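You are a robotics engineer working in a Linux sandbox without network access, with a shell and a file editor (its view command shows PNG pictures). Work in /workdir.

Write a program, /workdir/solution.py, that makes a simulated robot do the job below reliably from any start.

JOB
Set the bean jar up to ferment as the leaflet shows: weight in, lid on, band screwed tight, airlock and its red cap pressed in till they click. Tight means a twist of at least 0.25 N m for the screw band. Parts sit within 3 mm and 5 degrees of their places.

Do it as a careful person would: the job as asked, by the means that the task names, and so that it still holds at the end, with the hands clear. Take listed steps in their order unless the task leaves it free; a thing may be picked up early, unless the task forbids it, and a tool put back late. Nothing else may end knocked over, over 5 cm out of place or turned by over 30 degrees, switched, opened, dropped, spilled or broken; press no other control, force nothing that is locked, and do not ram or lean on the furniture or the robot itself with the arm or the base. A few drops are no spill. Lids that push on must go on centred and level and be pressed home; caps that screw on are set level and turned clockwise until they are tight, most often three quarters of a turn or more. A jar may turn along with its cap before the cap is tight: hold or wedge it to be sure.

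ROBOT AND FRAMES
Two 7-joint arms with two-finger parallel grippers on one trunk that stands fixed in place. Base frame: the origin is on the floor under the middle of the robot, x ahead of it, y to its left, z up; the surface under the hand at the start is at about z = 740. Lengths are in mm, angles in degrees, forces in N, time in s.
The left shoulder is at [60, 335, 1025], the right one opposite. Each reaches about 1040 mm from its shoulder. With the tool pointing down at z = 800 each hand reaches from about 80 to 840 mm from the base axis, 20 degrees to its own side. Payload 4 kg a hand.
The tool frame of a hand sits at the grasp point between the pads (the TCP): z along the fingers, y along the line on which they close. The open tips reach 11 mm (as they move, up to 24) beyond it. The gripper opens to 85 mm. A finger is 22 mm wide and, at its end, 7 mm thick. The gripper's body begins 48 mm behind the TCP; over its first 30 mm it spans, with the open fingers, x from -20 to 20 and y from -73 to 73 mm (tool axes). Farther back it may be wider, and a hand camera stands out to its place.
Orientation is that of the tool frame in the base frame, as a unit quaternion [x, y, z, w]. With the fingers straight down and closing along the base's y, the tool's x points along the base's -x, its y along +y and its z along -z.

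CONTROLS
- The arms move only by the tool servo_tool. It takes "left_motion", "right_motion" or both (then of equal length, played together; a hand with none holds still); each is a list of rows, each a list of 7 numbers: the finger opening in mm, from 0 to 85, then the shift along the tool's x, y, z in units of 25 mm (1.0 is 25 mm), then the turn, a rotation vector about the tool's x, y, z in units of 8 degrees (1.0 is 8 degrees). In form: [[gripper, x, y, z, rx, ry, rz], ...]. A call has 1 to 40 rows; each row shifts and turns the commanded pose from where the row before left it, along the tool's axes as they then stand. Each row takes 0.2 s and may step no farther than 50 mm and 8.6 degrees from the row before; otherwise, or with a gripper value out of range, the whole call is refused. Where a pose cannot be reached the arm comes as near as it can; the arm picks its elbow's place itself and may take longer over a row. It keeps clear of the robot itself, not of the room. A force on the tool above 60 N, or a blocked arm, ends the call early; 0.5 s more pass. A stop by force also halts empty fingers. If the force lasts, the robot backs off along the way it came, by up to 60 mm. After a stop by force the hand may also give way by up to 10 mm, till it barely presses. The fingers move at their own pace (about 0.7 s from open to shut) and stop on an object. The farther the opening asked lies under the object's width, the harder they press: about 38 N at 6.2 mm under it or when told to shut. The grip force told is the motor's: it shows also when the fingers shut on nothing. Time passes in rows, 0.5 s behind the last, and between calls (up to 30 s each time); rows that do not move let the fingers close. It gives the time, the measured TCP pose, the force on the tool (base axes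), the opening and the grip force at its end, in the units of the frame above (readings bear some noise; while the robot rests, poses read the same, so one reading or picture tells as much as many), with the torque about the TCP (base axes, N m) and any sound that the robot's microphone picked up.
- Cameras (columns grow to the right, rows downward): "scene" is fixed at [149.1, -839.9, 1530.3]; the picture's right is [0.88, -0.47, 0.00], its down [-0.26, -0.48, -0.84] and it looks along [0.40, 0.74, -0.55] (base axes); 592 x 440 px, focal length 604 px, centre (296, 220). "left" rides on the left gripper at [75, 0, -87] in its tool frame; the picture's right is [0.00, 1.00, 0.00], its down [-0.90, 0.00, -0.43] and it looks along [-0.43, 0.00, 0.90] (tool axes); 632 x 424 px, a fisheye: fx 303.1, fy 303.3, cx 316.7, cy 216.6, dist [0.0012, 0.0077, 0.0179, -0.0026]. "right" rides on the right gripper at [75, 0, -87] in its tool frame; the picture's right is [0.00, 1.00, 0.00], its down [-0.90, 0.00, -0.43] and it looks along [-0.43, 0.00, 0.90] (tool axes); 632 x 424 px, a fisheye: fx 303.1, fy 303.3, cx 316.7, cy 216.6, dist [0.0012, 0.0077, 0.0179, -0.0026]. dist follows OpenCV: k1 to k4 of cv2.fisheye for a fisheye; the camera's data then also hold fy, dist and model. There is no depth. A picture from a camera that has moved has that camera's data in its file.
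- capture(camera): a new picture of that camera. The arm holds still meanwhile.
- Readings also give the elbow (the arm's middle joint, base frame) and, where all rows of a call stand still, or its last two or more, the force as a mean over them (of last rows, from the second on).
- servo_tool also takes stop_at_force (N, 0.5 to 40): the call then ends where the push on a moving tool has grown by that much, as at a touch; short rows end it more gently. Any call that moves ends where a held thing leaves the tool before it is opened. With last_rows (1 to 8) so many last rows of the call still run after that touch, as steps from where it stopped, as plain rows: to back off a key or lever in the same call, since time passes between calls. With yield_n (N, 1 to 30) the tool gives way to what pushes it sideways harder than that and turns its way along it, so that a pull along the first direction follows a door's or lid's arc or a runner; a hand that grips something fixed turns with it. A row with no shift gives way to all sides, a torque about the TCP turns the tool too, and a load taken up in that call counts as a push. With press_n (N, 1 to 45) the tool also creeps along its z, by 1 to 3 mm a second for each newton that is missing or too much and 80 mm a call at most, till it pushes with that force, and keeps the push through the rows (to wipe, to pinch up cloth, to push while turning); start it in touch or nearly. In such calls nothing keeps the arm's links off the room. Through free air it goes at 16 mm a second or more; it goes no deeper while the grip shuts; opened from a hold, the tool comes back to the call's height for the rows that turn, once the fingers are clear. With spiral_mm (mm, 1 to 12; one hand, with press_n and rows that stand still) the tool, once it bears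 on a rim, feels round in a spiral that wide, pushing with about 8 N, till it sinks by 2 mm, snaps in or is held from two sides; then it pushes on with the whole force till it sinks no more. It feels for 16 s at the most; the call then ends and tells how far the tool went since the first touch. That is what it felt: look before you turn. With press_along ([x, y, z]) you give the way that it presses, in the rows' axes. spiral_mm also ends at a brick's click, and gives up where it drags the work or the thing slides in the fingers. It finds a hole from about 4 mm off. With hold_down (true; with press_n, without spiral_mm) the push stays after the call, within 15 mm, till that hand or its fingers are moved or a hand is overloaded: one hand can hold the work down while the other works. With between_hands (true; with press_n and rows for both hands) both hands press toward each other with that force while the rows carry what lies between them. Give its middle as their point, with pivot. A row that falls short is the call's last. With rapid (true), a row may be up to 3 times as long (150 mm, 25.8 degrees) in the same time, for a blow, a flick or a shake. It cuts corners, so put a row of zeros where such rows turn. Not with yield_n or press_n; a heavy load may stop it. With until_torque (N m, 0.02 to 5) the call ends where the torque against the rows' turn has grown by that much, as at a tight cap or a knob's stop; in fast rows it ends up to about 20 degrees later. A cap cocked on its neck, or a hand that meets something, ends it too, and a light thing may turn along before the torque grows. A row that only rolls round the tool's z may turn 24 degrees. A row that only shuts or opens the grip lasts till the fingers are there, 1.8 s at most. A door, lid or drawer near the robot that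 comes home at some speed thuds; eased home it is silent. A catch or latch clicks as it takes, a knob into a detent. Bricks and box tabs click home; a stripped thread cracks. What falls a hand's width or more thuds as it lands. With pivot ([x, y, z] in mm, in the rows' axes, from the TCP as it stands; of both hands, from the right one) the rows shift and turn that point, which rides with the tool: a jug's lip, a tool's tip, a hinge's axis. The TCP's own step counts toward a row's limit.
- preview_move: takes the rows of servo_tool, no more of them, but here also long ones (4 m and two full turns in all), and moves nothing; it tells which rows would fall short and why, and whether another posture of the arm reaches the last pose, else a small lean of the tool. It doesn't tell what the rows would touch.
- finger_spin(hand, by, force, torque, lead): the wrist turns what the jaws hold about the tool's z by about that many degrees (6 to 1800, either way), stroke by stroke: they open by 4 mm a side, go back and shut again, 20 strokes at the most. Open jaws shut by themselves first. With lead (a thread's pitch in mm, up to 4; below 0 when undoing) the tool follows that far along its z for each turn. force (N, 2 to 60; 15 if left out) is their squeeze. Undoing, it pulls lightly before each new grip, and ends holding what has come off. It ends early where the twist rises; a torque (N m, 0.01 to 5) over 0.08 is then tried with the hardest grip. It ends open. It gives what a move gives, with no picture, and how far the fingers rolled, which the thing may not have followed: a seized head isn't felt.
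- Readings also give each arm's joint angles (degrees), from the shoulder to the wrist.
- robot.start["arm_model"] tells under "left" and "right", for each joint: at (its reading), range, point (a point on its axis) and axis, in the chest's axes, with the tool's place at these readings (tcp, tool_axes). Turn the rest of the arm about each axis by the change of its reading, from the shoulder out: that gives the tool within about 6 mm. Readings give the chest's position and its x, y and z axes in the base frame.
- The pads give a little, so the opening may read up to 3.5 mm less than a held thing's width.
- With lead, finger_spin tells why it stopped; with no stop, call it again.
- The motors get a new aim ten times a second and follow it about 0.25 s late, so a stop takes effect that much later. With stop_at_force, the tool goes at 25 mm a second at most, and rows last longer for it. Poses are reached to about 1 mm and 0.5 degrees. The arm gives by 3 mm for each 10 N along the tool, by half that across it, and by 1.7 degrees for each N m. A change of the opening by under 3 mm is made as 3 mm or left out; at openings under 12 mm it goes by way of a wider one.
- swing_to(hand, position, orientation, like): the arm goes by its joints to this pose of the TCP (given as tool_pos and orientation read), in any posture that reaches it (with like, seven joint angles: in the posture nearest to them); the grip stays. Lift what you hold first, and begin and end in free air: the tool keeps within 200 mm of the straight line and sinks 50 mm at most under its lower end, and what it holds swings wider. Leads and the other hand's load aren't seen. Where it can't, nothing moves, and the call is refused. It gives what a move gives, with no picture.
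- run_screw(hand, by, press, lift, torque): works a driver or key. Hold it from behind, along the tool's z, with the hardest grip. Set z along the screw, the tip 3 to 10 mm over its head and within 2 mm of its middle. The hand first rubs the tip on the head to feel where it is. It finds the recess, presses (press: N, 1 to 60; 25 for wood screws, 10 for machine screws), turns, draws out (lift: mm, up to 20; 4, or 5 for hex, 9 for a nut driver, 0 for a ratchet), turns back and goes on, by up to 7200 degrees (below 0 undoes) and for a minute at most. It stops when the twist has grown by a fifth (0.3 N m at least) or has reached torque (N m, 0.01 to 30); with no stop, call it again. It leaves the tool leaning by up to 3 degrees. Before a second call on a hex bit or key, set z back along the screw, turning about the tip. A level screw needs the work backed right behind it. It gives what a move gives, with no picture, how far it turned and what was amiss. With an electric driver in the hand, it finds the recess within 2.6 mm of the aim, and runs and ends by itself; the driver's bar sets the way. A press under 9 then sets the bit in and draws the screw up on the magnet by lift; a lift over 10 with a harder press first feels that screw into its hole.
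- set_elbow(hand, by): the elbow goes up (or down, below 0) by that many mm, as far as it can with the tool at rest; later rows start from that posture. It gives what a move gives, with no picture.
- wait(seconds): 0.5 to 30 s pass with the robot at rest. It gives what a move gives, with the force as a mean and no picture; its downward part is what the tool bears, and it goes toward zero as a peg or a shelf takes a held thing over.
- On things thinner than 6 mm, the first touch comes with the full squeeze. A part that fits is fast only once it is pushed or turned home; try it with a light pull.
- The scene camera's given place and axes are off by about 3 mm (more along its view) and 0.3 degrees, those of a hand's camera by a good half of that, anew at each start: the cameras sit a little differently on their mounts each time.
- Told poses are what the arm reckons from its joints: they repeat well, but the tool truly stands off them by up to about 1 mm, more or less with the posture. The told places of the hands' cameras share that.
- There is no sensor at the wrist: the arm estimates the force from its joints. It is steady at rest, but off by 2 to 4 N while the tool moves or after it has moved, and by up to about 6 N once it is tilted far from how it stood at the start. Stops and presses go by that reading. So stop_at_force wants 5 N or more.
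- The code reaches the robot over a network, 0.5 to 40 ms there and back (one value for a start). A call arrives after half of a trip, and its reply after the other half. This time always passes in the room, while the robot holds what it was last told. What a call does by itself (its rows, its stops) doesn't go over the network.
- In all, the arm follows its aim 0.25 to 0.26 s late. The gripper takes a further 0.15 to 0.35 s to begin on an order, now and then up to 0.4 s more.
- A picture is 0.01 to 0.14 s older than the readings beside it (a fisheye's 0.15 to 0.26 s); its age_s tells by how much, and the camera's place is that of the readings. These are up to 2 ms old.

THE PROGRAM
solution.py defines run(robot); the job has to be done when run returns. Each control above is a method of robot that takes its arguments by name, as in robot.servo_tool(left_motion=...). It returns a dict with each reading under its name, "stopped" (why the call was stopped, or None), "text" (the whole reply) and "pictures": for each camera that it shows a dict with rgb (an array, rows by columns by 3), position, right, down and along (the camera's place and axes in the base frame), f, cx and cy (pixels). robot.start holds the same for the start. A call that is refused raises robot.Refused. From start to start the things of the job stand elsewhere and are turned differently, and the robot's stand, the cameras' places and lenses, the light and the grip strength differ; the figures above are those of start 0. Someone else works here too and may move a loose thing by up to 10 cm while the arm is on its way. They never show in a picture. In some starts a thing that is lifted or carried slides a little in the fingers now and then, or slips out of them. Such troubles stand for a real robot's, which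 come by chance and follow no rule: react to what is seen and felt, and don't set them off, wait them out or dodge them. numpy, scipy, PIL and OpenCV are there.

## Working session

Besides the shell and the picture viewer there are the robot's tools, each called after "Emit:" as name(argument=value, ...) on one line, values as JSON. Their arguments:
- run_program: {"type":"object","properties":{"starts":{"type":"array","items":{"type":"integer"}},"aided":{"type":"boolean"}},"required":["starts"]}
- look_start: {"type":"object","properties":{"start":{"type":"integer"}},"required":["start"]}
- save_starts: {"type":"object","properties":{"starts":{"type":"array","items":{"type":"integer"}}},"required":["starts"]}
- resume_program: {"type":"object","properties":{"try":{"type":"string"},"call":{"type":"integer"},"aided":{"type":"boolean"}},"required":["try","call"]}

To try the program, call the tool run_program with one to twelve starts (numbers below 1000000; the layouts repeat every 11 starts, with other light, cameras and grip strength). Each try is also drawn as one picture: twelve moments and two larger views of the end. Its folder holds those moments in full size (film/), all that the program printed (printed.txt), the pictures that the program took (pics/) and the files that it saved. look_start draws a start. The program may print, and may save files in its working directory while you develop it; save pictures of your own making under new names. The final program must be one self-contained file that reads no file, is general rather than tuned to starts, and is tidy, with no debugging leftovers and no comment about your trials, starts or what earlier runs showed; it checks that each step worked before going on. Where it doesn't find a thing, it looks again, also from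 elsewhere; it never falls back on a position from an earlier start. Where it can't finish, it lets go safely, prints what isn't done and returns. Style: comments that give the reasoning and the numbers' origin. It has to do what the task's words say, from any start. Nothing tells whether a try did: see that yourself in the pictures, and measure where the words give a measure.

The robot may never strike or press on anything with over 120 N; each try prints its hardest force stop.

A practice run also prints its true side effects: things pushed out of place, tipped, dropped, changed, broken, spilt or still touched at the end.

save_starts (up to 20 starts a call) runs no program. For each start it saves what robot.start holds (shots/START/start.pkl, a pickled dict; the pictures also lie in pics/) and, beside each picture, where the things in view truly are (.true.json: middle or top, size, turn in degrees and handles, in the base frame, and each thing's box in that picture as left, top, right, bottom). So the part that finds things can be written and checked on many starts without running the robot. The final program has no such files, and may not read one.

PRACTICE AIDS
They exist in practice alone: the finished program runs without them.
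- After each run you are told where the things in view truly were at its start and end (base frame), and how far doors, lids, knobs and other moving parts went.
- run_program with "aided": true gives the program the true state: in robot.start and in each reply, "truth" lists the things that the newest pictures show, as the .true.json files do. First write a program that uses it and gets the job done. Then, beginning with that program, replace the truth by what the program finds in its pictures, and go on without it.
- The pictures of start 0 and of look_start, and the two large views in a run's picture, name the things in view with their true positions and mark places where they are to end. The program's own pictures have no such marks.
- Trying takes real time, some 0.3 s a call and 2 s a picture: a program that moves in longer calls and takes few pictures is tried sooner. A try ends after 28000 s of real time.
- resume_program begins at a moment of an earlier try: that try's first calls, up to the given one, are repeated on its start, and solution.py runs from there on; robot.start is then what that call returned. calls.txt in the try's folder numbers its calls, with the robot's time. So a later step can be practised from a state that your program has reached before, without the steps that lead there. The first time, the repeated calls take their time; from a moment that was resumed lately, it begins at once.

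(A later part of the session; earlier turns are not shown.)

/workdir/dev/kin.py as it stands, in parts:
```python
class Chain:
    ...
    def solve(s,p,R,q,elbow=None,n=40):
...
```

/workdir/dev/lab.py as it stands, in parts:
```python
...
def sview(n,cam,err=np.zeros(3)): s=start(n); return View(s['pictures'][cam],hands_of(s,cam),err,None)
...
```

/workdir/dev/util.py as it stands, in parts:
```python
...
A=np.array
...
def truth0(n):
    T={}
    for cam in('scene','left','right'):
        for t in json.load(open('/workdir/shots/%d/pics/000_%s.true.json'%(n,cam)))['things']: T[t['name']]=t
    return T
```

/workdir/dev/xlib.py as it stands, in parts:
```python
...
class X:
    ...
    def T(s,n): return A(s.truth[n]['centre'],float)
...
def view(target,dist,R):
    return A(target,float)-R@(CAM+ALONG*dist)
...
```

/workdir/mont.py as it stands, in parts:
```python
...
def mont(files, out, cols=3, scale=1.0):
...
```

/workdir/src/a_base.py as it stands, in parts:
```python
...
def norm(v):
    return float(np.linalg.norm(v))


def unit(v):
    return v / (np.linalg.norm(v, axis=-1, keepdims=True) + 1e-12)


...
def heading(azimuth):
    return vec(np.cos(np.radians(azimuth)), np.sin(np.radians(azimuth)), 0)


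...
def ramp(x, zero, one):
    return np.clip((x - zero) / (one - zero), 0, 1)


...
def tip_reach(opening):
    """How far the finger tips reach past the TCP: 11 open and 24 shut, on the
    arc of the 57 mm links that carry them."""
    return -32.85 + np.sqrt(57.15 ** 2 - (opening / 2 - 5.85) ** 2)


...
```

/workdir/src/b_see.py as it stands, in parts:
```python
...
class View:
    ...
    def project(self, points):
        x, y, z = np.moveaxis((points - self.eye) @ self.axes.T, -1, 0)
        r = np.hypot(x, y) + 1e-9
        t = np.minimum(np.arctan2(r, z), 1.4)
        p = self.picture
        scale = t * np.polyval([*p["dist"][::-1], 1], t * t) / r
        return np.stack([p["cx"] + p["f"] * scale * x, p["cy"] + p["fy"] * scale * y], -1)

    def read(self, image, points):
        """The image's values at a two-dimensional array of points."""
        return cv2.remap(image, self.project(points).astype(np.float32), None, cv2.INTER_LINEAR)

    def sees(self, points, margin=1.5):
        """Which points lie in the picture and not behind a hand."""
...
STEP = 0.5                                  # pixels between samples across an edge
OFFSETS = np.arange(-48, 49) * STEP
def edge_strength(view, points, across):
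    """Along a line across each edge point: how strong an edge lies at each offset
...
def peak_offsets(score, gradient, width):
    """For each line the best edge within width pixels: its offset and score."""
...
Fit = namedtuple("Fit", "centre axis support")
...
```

View /workdir/view/a.png

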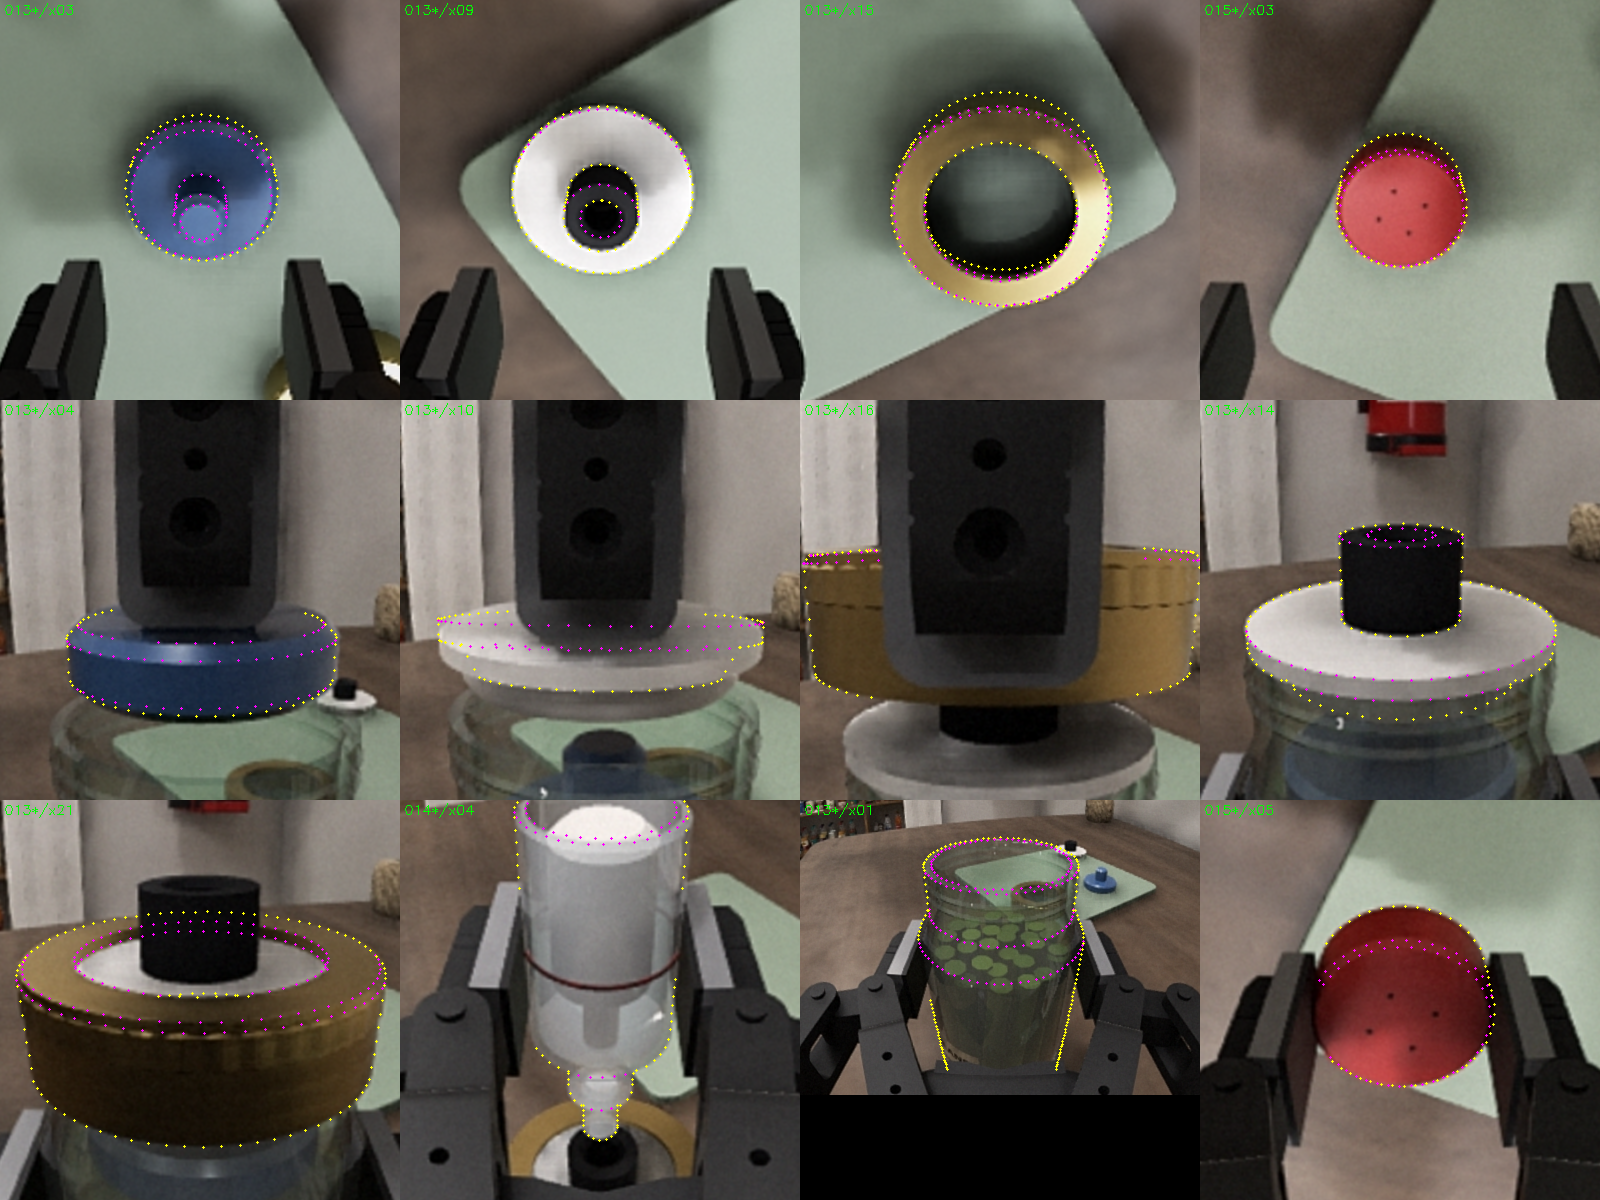

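```bash
cd /workdir/dev; rm -f ../view/a.png; python3 - <<'E'
from lab import *
ims=[]
for n,cam in ((9,'left'),(1,'right'),(4,'left')):
    v=sview(n,cam); p,R,w=v.hands[0]; print(n,cam,(v.eye-p)@R,w, v.axes@R)
    im=np.ascontiguousarray(v.picture['rgb'][...,::-1]); im=(255*(im/255.)**.6).astype(np.uint8); z=4; x0,y0=400,250
    im=cv2.warpAffine(im,np.float32([[z,0,-z*x0],[0,z,-z*y0]]),(130*z,140*z),flags=cv2.INTER_CUBIC)
    t=tip_reach(w)
    for a,b in (((11,42.5,t),(-11,42.5,t)),((-11,42.5,t),(-11,42.5,t-37.5)),((11,42.5,t),(11,42.5,t-37.5)),((11,49.5,t),(11,49.5,t-37.5)),((11,42.5,t),(11,49.5,t))):
        for q in (v.project(p+np.linspace(a,b,12)@R.T)-[x0,y0])*z: cv2.circle(im,(int(round(q[0])),int(round(q[1]))),1,(0,255,255),-1)
    ims.append(im)
mont(ims,'/workdir/view/a.png',3,1)
E
```

```text
9 left [ 76.5   0.8 -87.2] 85.2 [[ 0.    1.    0.  ]
 [-0.9   0.   -0.43]
 [-0.43  0.    0.9 ]]
1 right [ 75.03  -0.43 -87.45] 85.1 [[-0.    1.    0.  ]
 [-0.9  -0.   -0.43]
 [-0.43 -0.    0.9 ]]
4 left [ 76.3   -0.35 -87.4 ] 85.2 [[ 0.    1.   -0.  ]
 [-0.9   0.   -0.43]
 [-0.43  0.    0.9 ]]
```

View /workdir/view/a.png

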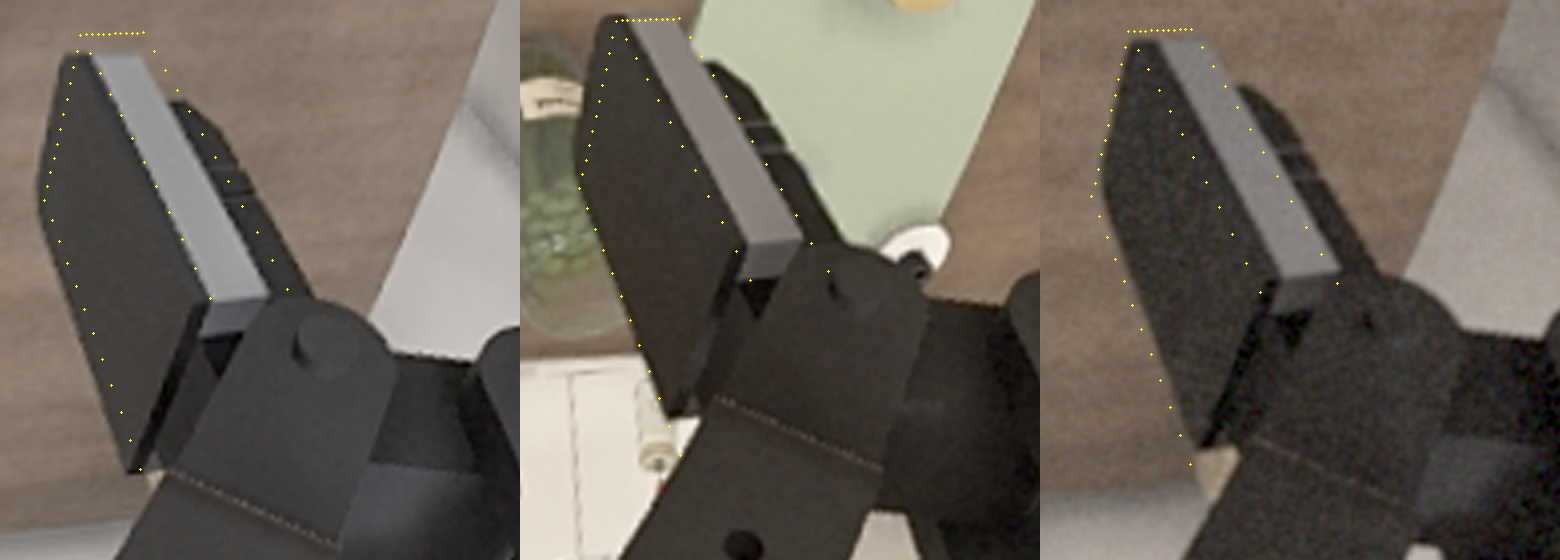

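```bash
cd /workdir; cat >> src/b_see.py <<'E'


# Straight edges of a finger pad that its own camera sees, each from one end to the
# other as (x, distance out from the pad's face, distance back from the tip), and
# the direction from its dark to its bright side: the rubber's tip and far side,
# then both long sides and the rear end of the grey strip behind the rubber.
PAD_EDGES = [((-6, 0, 0), (6, 0, 0), (0, 0, 1)),
             ((-11, 0, 6), (-11, 0, 28), (-1, 0, 0)),
             ((11, 1.3, 6), (11, 1.3, 32), (0, 1, 0)),
             ((11, 6.8, 13), (11, 6.8, 32), (0, -1, 0)),
             ((11, 2.8, 36), (11, 5.3, 36), (0, 0, 1))]


def mount_error(view):
    """How far the camera sits from where it is said to, in the tool frame, told
    from where the open fingers show; None if they are not made out."""
    position, rotation, opening = view.hands[0]
    lines = [(np.linspace(a, b, int(norm(vec(*a) - b) / 1.5) + 3), vec(*a) - b, bright)
             for a, b, bright in PAD_EDGES]
    points, across = [], []
    for side in (1, -1):
        for line, along, bright in lines:
            at = position + ((line * [1, 1, -1] + [0, opening / 2, tip_reach(opening)]) * [1, side, 1]) @ rotation.T
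            normal = unit(np.cross(rotation @ (along * [1, side, -1]), view.eye - at))
            points.append(at)
            across.append(normal * np.sign(normal @ rotation @ (vec(*bright) * [1, side, 1]))[:, None])
    points, across = np.vstack(points), np.vstack(across)
    shift = np.zeros(3)
    for first in (True, False, False):
        score, gradient, samples, pixel = edge_strength(view, points + shift, across)
        score *= np.gradient(view.read(view.rgb, samples).sum(2), axis=1) > 0
        motion = across / pixel[:, None]
        if first:
            changes = np.mgrid[-7:7.1:0.5, -7:7.1:0.5, -7:7.1:0.5].reshape(3, -1).T
            cells = np.clip(np.rint((changes @ motion.T - OFFSETS[0]) / STEP), 0, len(OFFSETS) - 1)
            shift = changes[score[np.arange(len(score)), cells.astype(np.int16)].sum(1).argmax()]
            continue
        offset, score = peak_offsets(score, gradient, 2.5)
        weighted = motion.T * score / (1 + (offset / 0.7) ** 2)
        shift = shift + np.linalg.solve(weighted @ motion + 0.1 * np.eye(3), weighted @ offset)
    DEBUG.append((offset * pixel, score))
    return -shift @ rotation if np.mean((np.abs(offset) < 1) & (score > 0.2)) > 0.6 else None
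DEBUG = []
E
cat > dev/t2.py <<'E'
from lab import *
E=[];cnt=[int(norm(vec(*a) - b) / 1.5) + 3 for a,b,_ in PAD_EDGES]*2; idx=np.repeat(np.arange(10),cnt); M=[]
ns=sorted(int(d.split('/')[-1]) for d in glob.glob('/workdir/shots/*'))
for n in ns:
    for cam in('left','right'):
        v=sview(n,cam); e=mount_error(v); o,s=DEBUG[-1]; p,R,w=v.hands[0]
        m=[np.median(o[idx==k]) for k in range(10)]; M.append(m)
        if e is None or n<6: print(n,cam,e,(v.eye-p)@R,np.mean(np.abs(o)<.35).round(2),A(m))
        if e is not None: E.append(np.r_[e,(v.eye-p)@R+e,(v.eye-p)@R])
E=A(E); print(len(E),'mean',E.mean(0),'std',E.std(0),'max',np.abs(E[:,:3]).max(0)); print(np.median(M,0),np.std(M,0))
E
cd dev; python3 t2.py
```

```text
0 left [-0.92 -0.99  4.8 ] [ 76.33   0.8  -87.35] 0.83 [ 0.69  0.    0.15  0.2  -0.09  0.35 -0.05  0.15  0.26 -0.49]
0 right [-0.59 -1.09  1.39] [ 74.6    0.53 -87.4 ] 0.86 [ 0.37 -0.24  0.11  0.06 -0.32  0.45 -0.14  0.02  0.14 -0.1 ]
1 left [0.6  2.97 2.22] [ 74.3    0.05 -87.7 ] 0.86 [ 0.39 -0.08  0.06  0.09 -0.39  0.3  -0.19  0.02  0.14 -0.4 ]
1 right [-1.02  0.88 -1.64] [ 75.03  -0.43 -87.45] 0.84 [ 0.55 -0.1   0.23  0.1  -0.06  0.51  0.01  0.14  0.24 -0.19]
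2 left [-0.52  0.5   4.44] [ 74.03   0.9  -87.55] 0.84 [ 0.59 -0.04  0.14  0.13 -0.14  0.51 -0.08  0.13  0.16 -0.1 ]
2 right [-0.46 -0.47  1.34] [ 74.73  -0.5  -87.35] 0.84 [ 0.48 -0.1   0.06  0.14 -0.26  0.42 -0.13  0.07  0.11 -0.11]
3 left [-2.28  1.39  1.17] [ 76.1   0.6 -87.4] 0.87 [ 0.43 -0.01  0.18  0.16 -0.34  0.28 -0.02  0.08  0.28 -0.61]
3 right [ 0.36 -0.08  1.53] [ 74.63   0.37 -87.25] 0.86 [ 0.49 -0.17  0.16  0.07 -0.19  0.39 -0.04  0.14  0.12 -0.24]
4 left [-1.69  0.14  0.96] [ 76.3   -0.35 -87.4 ] 0.95 [ 0.29 -0.04  0.11  0.14 -0.5   0.3  -0.13  0.2   0.06 -0.27]
4 right [-0.47 -1.08  1.48] [ 74.93   0.4  -87.35] 0.84 [ 0.49 -0.08  0.16  0.13 -0.21  0.45  0.02  0.14  0.19 -0.22]
5 left [ 1.36 -0.59 -1.59] [ 73.8    0.73 -87.2 ] 0.84 [ 0.4  -0.11  0.22  0.09 -0.21  0.53 -0.05  0.13  0.16 -0.07]
5 right [0.16 0.22 1.8 ] [ 75.    -0.65 -87.1 ] 0.84 [ 0.62 -0.18  0.14  0.08 -0.14  0.45  0.03  0.09  0.19 -0.25]
40 mean [ -0.34   0.25   1.26  74.77   0.27 -86.09  75.12   0.02 -87.34] std [1.09 1.3  1.77 0.97 1.19 1.76 0.74 0.77 0.15] max [2.77 3.25 4.8 ]
[ 0.49 -0.05  0.13  0.13 -0.22  0.4  -0.07  0.13  0.14 -0.23] [0.16 0.06 0.06 0.05 0.16 0.1  0.07 0.06 0.06 0.16]
```

Emit:
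save_starts(starts=[20,21,22,23,24,25,26,27,28,29,30,31,32,33,34,35,36,37,38,39])

```text
shots/20: start.pkl, pics/000_scene.true.json, pics/000_right.true.json, pics/000_left.true.json
shots/21: start.pkl, pics/000_scene.true.json, pics/000_right.true.json, pics/000_left.true.json
shots/22: start.pkl, pics/000_scene.true.json, pics/000_right.true.json, pics/000_left.true.json
shots/23: start.pkl, pics/000_scene.true.json, pics/000_right.true.json, pics/000_left.true.json
shots/24: start.pkl, pics/000_scene.true.json, pics/000_right.true.json, pics/000_left.true.json
shots/25: start.pkl, pics/000_scene.true.json, pics/000_right.true.json, pics/000_left.true.json
shots/26: start.pkl, pics/000_scene.true.json, pics/000_right.true.json, pics/000_left.true.json
shots/27: start.pkl, pics/000_scene.true.json, pics/000_right.true.json, pics/000_left.true.json
shots/28: start.pkl, pics/000_scene.true.json, pics/000_right.true.json, pics/000_left.true.json
shots/29: start.pkl, pics/000_scene.true.json, pics/000_right.true.json, pics/000_left.true.json
shots/30: start.pkl, pics/000_scene.true.json, pics/000_right.true.json, pics/000_left.true.json
shots/31: start.pkl, pics/000_scene.true.json, pics/000_right.true.json, pics/000_left.true.json
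shots/32: start.pkl, pics/000_scene.true.json, pics/000_right.true.json, pics/000_left.true.json
shots/33: start.pkl, pics/000_scene.true.json, pics/000_right.true.json, pics/000_left.true.json
shots/34: start.pkl, pics/000_scene.true.json, pics/000_right.true.json, pics/000_left.true.json
shots/35: start.pkl, pics/000_scene.true.json, pics/000_right.true.json, pics/000_left.true.json
shots/36: start.pkl, pics/000_scene.true.json, pics/000_right.true.json, pics/000_left.true.json
shots/37: start.pkl, pics/000_scene.true.json, pics/000_right.true.json, pics/000_left.true.json
shots/38: start.pkl, pics/000_scene.true.json, pics/000_right.true.json, pics/000_left.true.json
shots/39: start.pkl, pics/000_scene.true.json, pics/000_right.true.json, pics/000_left.true.json
```

```bash
cd /workdir/dev; cat > t3.py <<'E'
from lab import *
import lab
ns=sorted(int(d.split('/')[-1]) for d in glob.glob('/workdir/shots/*'))
V=[sview(n,cam) for n in ns for cam in('left','right')]
for v in V: v.colours=None
P=[[A(a,float),A(b,float),c] for a,b,c in PAD_EDGES]
for it in range(4):
    lab.PAD_EDGES[:]=[(tuple(a),tuple(b),c) for a,b,c in P]
    cnt=[int(norm(vec(*a) - b) / 1.5) + 3 for a,b,_ in PAD_EDGES]*2; idx=np.repeat(np.arange(10),cnt)%5
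    E=[];M=[]
    for v in V:
        e=mount_error(v); o,s=DEBUG[-1]
        if e is not None: E.append(e); M.append([np.median(o[idx==k]) for k in range(5)])
    E=A(E); m=np.median(M,0); g=E.mean(0); print(len(E),g,E.std(0),m, np.abs(E).max(0))
    g[1]=0; eye=A([75,0,-87.3])
    for k,(a,b,c) in enumerate(P):
        mid=(a+b)/2*[1,1,-1]+[0,42.55,tip_reach(85.1)]; n=unit(np.cross((a-b)*[1,1,-1],eye-mid)); n*=np.sign(n@c)
        d=m[k]-n@g; j=[2,0,1,1,2][k]; s=d/n[j]*(-1 if j==2 else 1); a[j]+=s; b[j]+=s
    print([(np.round(a,2).tolist(),np.round(b,2).tolist()) for a,b,c in P])
E
python3 t3.py
```

```text
80 [-0.25  0.35  1.33] [1.35 1.21 1.91] [ 0.44 -0.05  0.14  0.13 -0.21] [3.8  3.25 5.23]
[([-6.0, 0.0, 0.22], [6.0, 0.0, 0.22]), ([-10.64, 0.0, 6.0], [-10.64, 0.0, 28.0]), ([11.0, 1.64, 6.0], [11.0, 1.64, 32.0]), ([11.0, 6.83, 13.0], [11.0, 6.83, 32.0]), ([11.0, 2.8, 37.39], [11.0, 5.3, 37.39])]
80 [0.01 0.36 0.1 ] [1.35 1.21 1.88] [ 0.02 -0.01  0.01  0.01  0.  ] [4.04 3.24 4.42]
[([-6.0, 0.0, 0.27], [6.0, 0.0, 0.27]), ([-10.64, 0.0, 6.0], [-10.64, 0.0, 28.0]), ([11.0, 1.64, 6.0], [11.0, 1.64, 32.0]), ([11.0, 6.81, 13.0], [11.0, 6.81, 32.0]), ([11.0, 2.8, 37.5], [11.0, 5.3, 37.5])]
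80 [-0.    0.36  0.02] [1.34 1.21 1.88] [ 0.01 -0.    0.   -0.    0.01] [4.03 3.24 4.51]
[([-6.0, 0.0, 0.27], [6.0, 0.0, 0.27]), ([-10.63, 0.0, 6.0], [-10.63, 0.0, 28.0]), ([11.0, 1.64, 6.0], [11.0, 1.64, 32.0]), ([11.0, 6.81, 13.0], [11.0, 6.81, 32.0]), ([11.0, 2.8, 37.51], [11.0, 5.3, 37.51])]
80 [0.   0.36 0.02] [1.34 1.21 1.88] [ 0.01 -0.    0.   -0.    0.01] [4.03 3.24 4.51]
[([-6.0, 0.0, 0.27], [6.0, 0.0, 0.27]), ([-10.64, 0.0, 6.0], [-10.64, 0.0, 28.0]), ([11.0, 1.64, 6.0], [11.0, 1.64, 32.0]), ([11.0, 6.81, 13.0], [11.0, 6.81, 32.0]), ([11.0, 2.8, 37.51], [11.0, 5.3, 37.51])]
```

```bash
cd /workdir; python3 - <<'E'
s=open('src/b_see.py').read()
a=s.index('PAD_EDGES = ['); b=s.index('def mount_error')
s=s[:a]+'''PAD_EDGES = [((-6, 0, 0.3), (6, 0, 0.3), (0, 0, 1)),
             ((-10.65, 0, 6), (-10.65, 0, 28), (-1, 0, 0)),
             ((11, 1.65, 6), (11, 1.65, 32), (0, 1, 0)),
             ((11, 6.8, 13), (11, 6.8, 32), (0, -1, 0)),
             ((11, 2.8, 37.5), (11, 5.3, 37.5), (0, 0, 1))]


'''+s[b:]
s=s.replace("    DEBUG.append((offset * pixel, score))\n","").replace("DEBUG = []\n","")
s+='''

# ---------------------------------------------------------------- finding things

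CELL = 2.5                                  # mm a cell in the plan of the table
WHOLE_TABLE = (vec(210, -650), vec(1000, 650))
KERNEL_X, KERNEL_Y = np.mgrid[-24:25, -24:25] * CELL


def ring(inner, outer):
    r = np.hypot(KERNEL_X, KERNEL_Y)
    return (r >= inner) & (r <= outer)


def lying_airlock(azimuth):
    """The pattern of an airlock whose cup points to this azimuth."""
    x, y, _ = heading(azimuth)
    along, aside = KERNEL_X * x + KERNEL_Y * y, np.abs(KERNEL_Y * x - KERNEL_X * y)
    half_width = np.interp(along, [-47, -30, -16, -8, 47], [4, 6, 8, 16, 16])
    body = (np.abs(along) < 43) & (aside < half_width - 2)
    around = (np.abs(along) < 58) & (aside < half_width + 14) & ((np.abs(along) > 51) | (aside > half_width + 4))
    return [("pale", 16, body & (along > -8), 0.75), ("pale", 16, body & (along <= -8), 0.35),
            ("pale", 16, around, -1.2)]


# How each thing looks from above, as terms of (colour, height over the boards, area,
# weight), for each way that it may lie. White all round marks a drawing on the leaflet.
PATTERNS = {
    WEIGHT: [(UP, [("blue", 8, ring(0, 18), 1), ("blue", 8, ring(32, 42), -1), ("pale", 8, ring(32, 42), -1)])],
    LID: [(UP, [("pale", 9, ring(15, 23), 0.85), ("dark", 14, ring(0, 10), 0.35), ("pale", 9, ring(33, 43), -1)])],
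    BAND: [(UP, [("gold", 14, ring(22, 29), 1.1), ("gold", 14, ring(10, 16), -0.5),
                 ("gold", 14, ring(40, 48), -1), ("pale", 14, ring(40, 48), -1)])],
    CAP: [(UP, [("red", 10, ring(0, 15), 1), ("red", 10, ring(27, 37), -1), ("gold", 10, ring(27, 37), -1),
                ("pale", 10, ring(27, 37), -1)])],
    AIRLOCK: [(heading(azimuth), lying_airlock(azimuth)) for azimuth in range(0, 360, 12)],
    BEANS: [(UP, [("green", 85, ring(0, 24), 0.6), ("green", 45, ring(0, 24), 0.4), ("green", 5, ring(0, 22), 0.3),
                  ("green", 85, ring(60, 60), 0)][:3])],
    PEG: [(UP, [("dark", 20, ring(0, 3.6), 0.7), ("board", 20, ring(7, 11), 0.3), ("board", 0, ring(25, 35), 0.3),
                ("pale", 0, ring(7, 25), -0.5), ("dark", 20, ring(9, 14), -0.7)])],
}


def plan_grid(area, height):
    x, y = np.mgrid[area[0][0]:area[1][0]:CELL, area[0][1]:area[1][1]:CELL]
    return np.stack([x, y, np.full(x.shape, float(height))], -1)


def around(place, reach):
    return place[:2] - reach, place[:2] + reach


def find(shape, views, area=WHOLE_TABLE):
    """Roughly where the thing lies in the area, and how well it matches there (1 is
    a good match). The views' scores are averaged, so that only what stands on the
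    table, and not on the slanting leaflet, adds up."""
    padded = area[0] - 60, area[1] + 60
    layers = {}
    for view in views:
        for colour, height, _, _ in PATTERNS[shape][0][1]:
            if (view, colour, height) not in layers:
                grid = plan_grid(padded, BOARD + height)
                seen = view.sees(grid[::2, ::2], 4).repeat(2, 0).repeat(2, 1)[:len(grid), :grid.shape[1]]
                layers[view, colour, height] = view.read(view.colours[colour], grid) * seen, seen.astype(np.float32)
    best = None
    for axis, terms in PATTERNS[shape]:
        total, count = 0, 0.15
        for view in views:
            score, trust = 0, None
            for colour, height, mask, weight in terms:
                kernel = (mask / mask.sum()).astype(np.float32)
                value, seen = (cv2.filter2D(layer, -1, kernel) for layer in layers[view, colour, height])
                score = score + weight * value / (seen + 0.02)
                trust = ramp(seen, 0.4, 0.9) if trust is None else trust
            total, count = total + score * trust, count + trust
        score = (total / count)[24:-24, 24:-24] * 1.15
        cell = np.unravel_index(score.argmax(), score.shape)
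        DEBUG.append(score)
        if best is None or score[cell] > best.support:
            lift = shape.radius if shape is AIRLOCK else shape.height / 2
            foot = TABLE if shape is BEANS else BOARD
            best = Fit(vec(*(area[0] + CELL * np.array(cell)), foot + lift), axis, float(score[cell]))
    return best
DEBUG = []
'''
open('src/b_see.py','w').write(s)
E
cat > dev/t4.py <<'E'
from lab import *
import time
NM={WEIGHT:'pickle weight',LID:'vented lid',BAND:'screw band',CAP:'airlock cap',AIRLOCK:'airlock',BEANS:'bean jar',PEG:None}
for n in range(int(sys.argv[1]),int(sys.argv[2])):
    V=[sview(n,c) for c in('left','right')]; V=[sview(n,c,mount_error(v)) for c,v in zip(('left','right'),V)]; T=truth0(n); out=[]; t=time.time()
    for sh,nm in NM.items():
        DEBUG.clear(); f=find(sh,V); S=np.max(DEBUG,0); g=plan_grid(WHOLE_TABLE,0)[:S.shape[0],:S.shape[1]]
        c=A(T[nm]['centre']) if nm else f.centre
        d=np.hypot(g[...,0]-c[0],g[...,1]-c[1]); e=norm((f.centre-c)[:2])
        out.append('%s %3d %.2f/%.2f'%(sh.name[:3],e,S[d<15].max(),S[d>50].max())+('!' if e>15 else ' '))
    print('%2d'%n,*out,round(time.time()-t,1))
E
cd dev; python3 t4.py 0 24
```

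```text
 0 wei   3 1.05/0.00  lid   2 1.07/0.56  scr   4 1.07/0.28  red   7 0.98/0.55  air   5 1.06/0.84  jar   7 1.09/0.66  peg   0 0.63/0.63  6.4
 1 wei   2 0.97/0.00  lid   3 0.94/0.60  scr   2 0.86/0.22  red   2 0.96/0.00  air   4 0.94/0.76  jar  13 0.70/0.48  peg   0 0.81/0.63  6.1
 2 wei   2 0.98/0.00  lid   2 1.02/0.61  scr   2 1.06/0.34  red   0 1.03/0.01  air   2 0.97/0.76  jar  13 1.03/0.79  peg   0 0.62/0.61  6.5
 3 wei   1 1.03/0.00  lid   2 1.08/0.60  scr   2 1.12/0.13  red   0 1.05/0.51  air   1 1.00/0.89  jar 118 0.00/0.11! peg   0 0.75/0.63  6.3
 4 wei   2 0.98/0.00  lid   1 1.12/0.69  scr   0 1.06/0.20  red   5 0.97/0.68  air   2 0.92/0.85  jar 144 0.00/0.20! peg   0 0.67/0.63  6.2
 5 wei   9 0.90/0.00  lid   1 1.02/0.58  scr   4 1.01/0.14  red   6 0.98/0.49  air   9 1.01/0.80  jar 117 0.00/0.11! peg   0 0.63/0.62  6.0
 6 wei   2 1.03/0.00  lid   7 1.05/0.57  scr   1 1.06/0.14  red   0 1.05/0.45  air   2 1.06/0.86  jar   6 0.99/0.62  peg   0 0.63/0.63  6.6
 7 wei   5 0.92/0.00  lid   5 1.05/0.62  scr   2 1.09/0.22  red   4 0.96/0.70  air   8 0.95/0.83  jar 161 0.00/0.17! peg   0 0.63/0.63  6.3
 8 wei   1 0.98/0.00  lid   2 1.02/0.61  scr   3 0.93/0.32  red   6 1.03/0.74  air   4 0.99/0.88  jar  13 0.80/0.61  peg   0 0.65/0.63  6.4
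 9 wei   2 1.03/0.00  lid   1 1.01/0.45  scr   1 1.07/0.31  red   3 1.05/0.50  air   6 1.07/0.69  jar 234 0.00/0.36! peg   0 0.89/0.63  6.4
10 wei   2 1.00/0.00  lid   0 1.02/0.64  scr   2 1.05/0.33  red   3 1.03/0.00  air  13 0.79/0.57  jar   5 0.92/0.52  peg   0 0.69/0.65  6.6
11 wei   1 1.05/0.00  lid   2 1.05/0.57  scr   2 1.01/0.17  red   7 1.00/0.54  air   5 1.02/0.82  jar  17 0.89/0.64! peg   0 0.64/0.63  6.5
12 wei   3 0.98/0.00  lid   5 1.05/0.61  scr   4 0.68/0.31  red   3 0.98/0.49  air   0 1.01/0.82  jar  10 0.86/0.30  peg   0 0.67/0.63  6.5
13 wei   2 0.98/0.00  lid   2 1.08/0.61  scr   2 1.09/0.37  red   3 0.98/0.49  air   5 1.02/0.82  jar 238 0.00/0.13! peg   0 0.63/0.63  6.8
14 wei   6 0.91/0.00  lid   1 1.05/0.61  scr   1 1.08/0.27  red   3 1.03/0.00  air   2 0.95/0.79  jar  14 0.85/0.51  peg   0 0.75/0.63  6.3
15 wei   1 0.97/0.00  lid   1 1.10/0.66  scr   2 1.07/0.24  red   4 0.97/0.64  air   4 0.93/0.81  jar   7 0.89/0.32  peg   0 0.70/0.63  6.5
16 wei  11 0.68/0.00  lid   2 1.05/0.62  scr   2 1.05/0.31  red   5 0.97/0.69  air   6 1.02/0.81  jar   7 1.02/0.73  peg   0 0.65/0.64  6.6
17 wei   1 1.05/0.00  lid   0 1.02/0.59  scr   1 0.94/0.27  red   4 1.05/0.49  air   1 1.06/0.86  jar 300 0.00/0.36! peg   0 0.84/0.63  6.4
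18 wei   7 0.94/0.00  lid   1 1.10/0.57  scr   2 1.10/0.22  red   2 1.00/0.65  air  10 0.93/0.79  jar  12 0.83/0.65  peg   0 0.63/0.62  6.6
19 wei   1 0.98/0.00  lid   1 1.00/0.61  scr   5 0.94/0.11  red   0 0.98/0.00  air   4 0.97/0.80  jar 240 0.00/0.15! peg   0 0.78/0.71  5.8
20 wei   2 1.03/0.00  lid   3 1.03/0.46  scr   4 1.11/0.29  red   2 1.04/0.44  air   3 1.05/0.77  jar  25 0.03/0.33! peg   0 0.75/0.63  5.6
21 wei   5 0.91/0.00  lid   0 1.05/0.54  scr   2 1.04/0.10  red   3 1.01/0.08  air 289 0.70/0.81! jar  12 0.66/0.50  peg   0 0.60/0.59  6.2
22 wei   1 1.03/0.00  lid   2 1.12/0.49  scr   4 1.04/0.13  red   4 0.98/0.40  air   3 1.05/0.82  jar  22 0.07/0.17! peg   0 0.83/0.74  6.1
23 wei   2 0.97/0.00  lid   1 0.94/0.64  scr   4 0.38/0.12  red   2 0.98/0.50  air   6 1.04/0.84  jar  84 0.00/0.17! peg   0 0.82/0.63  5.9
```

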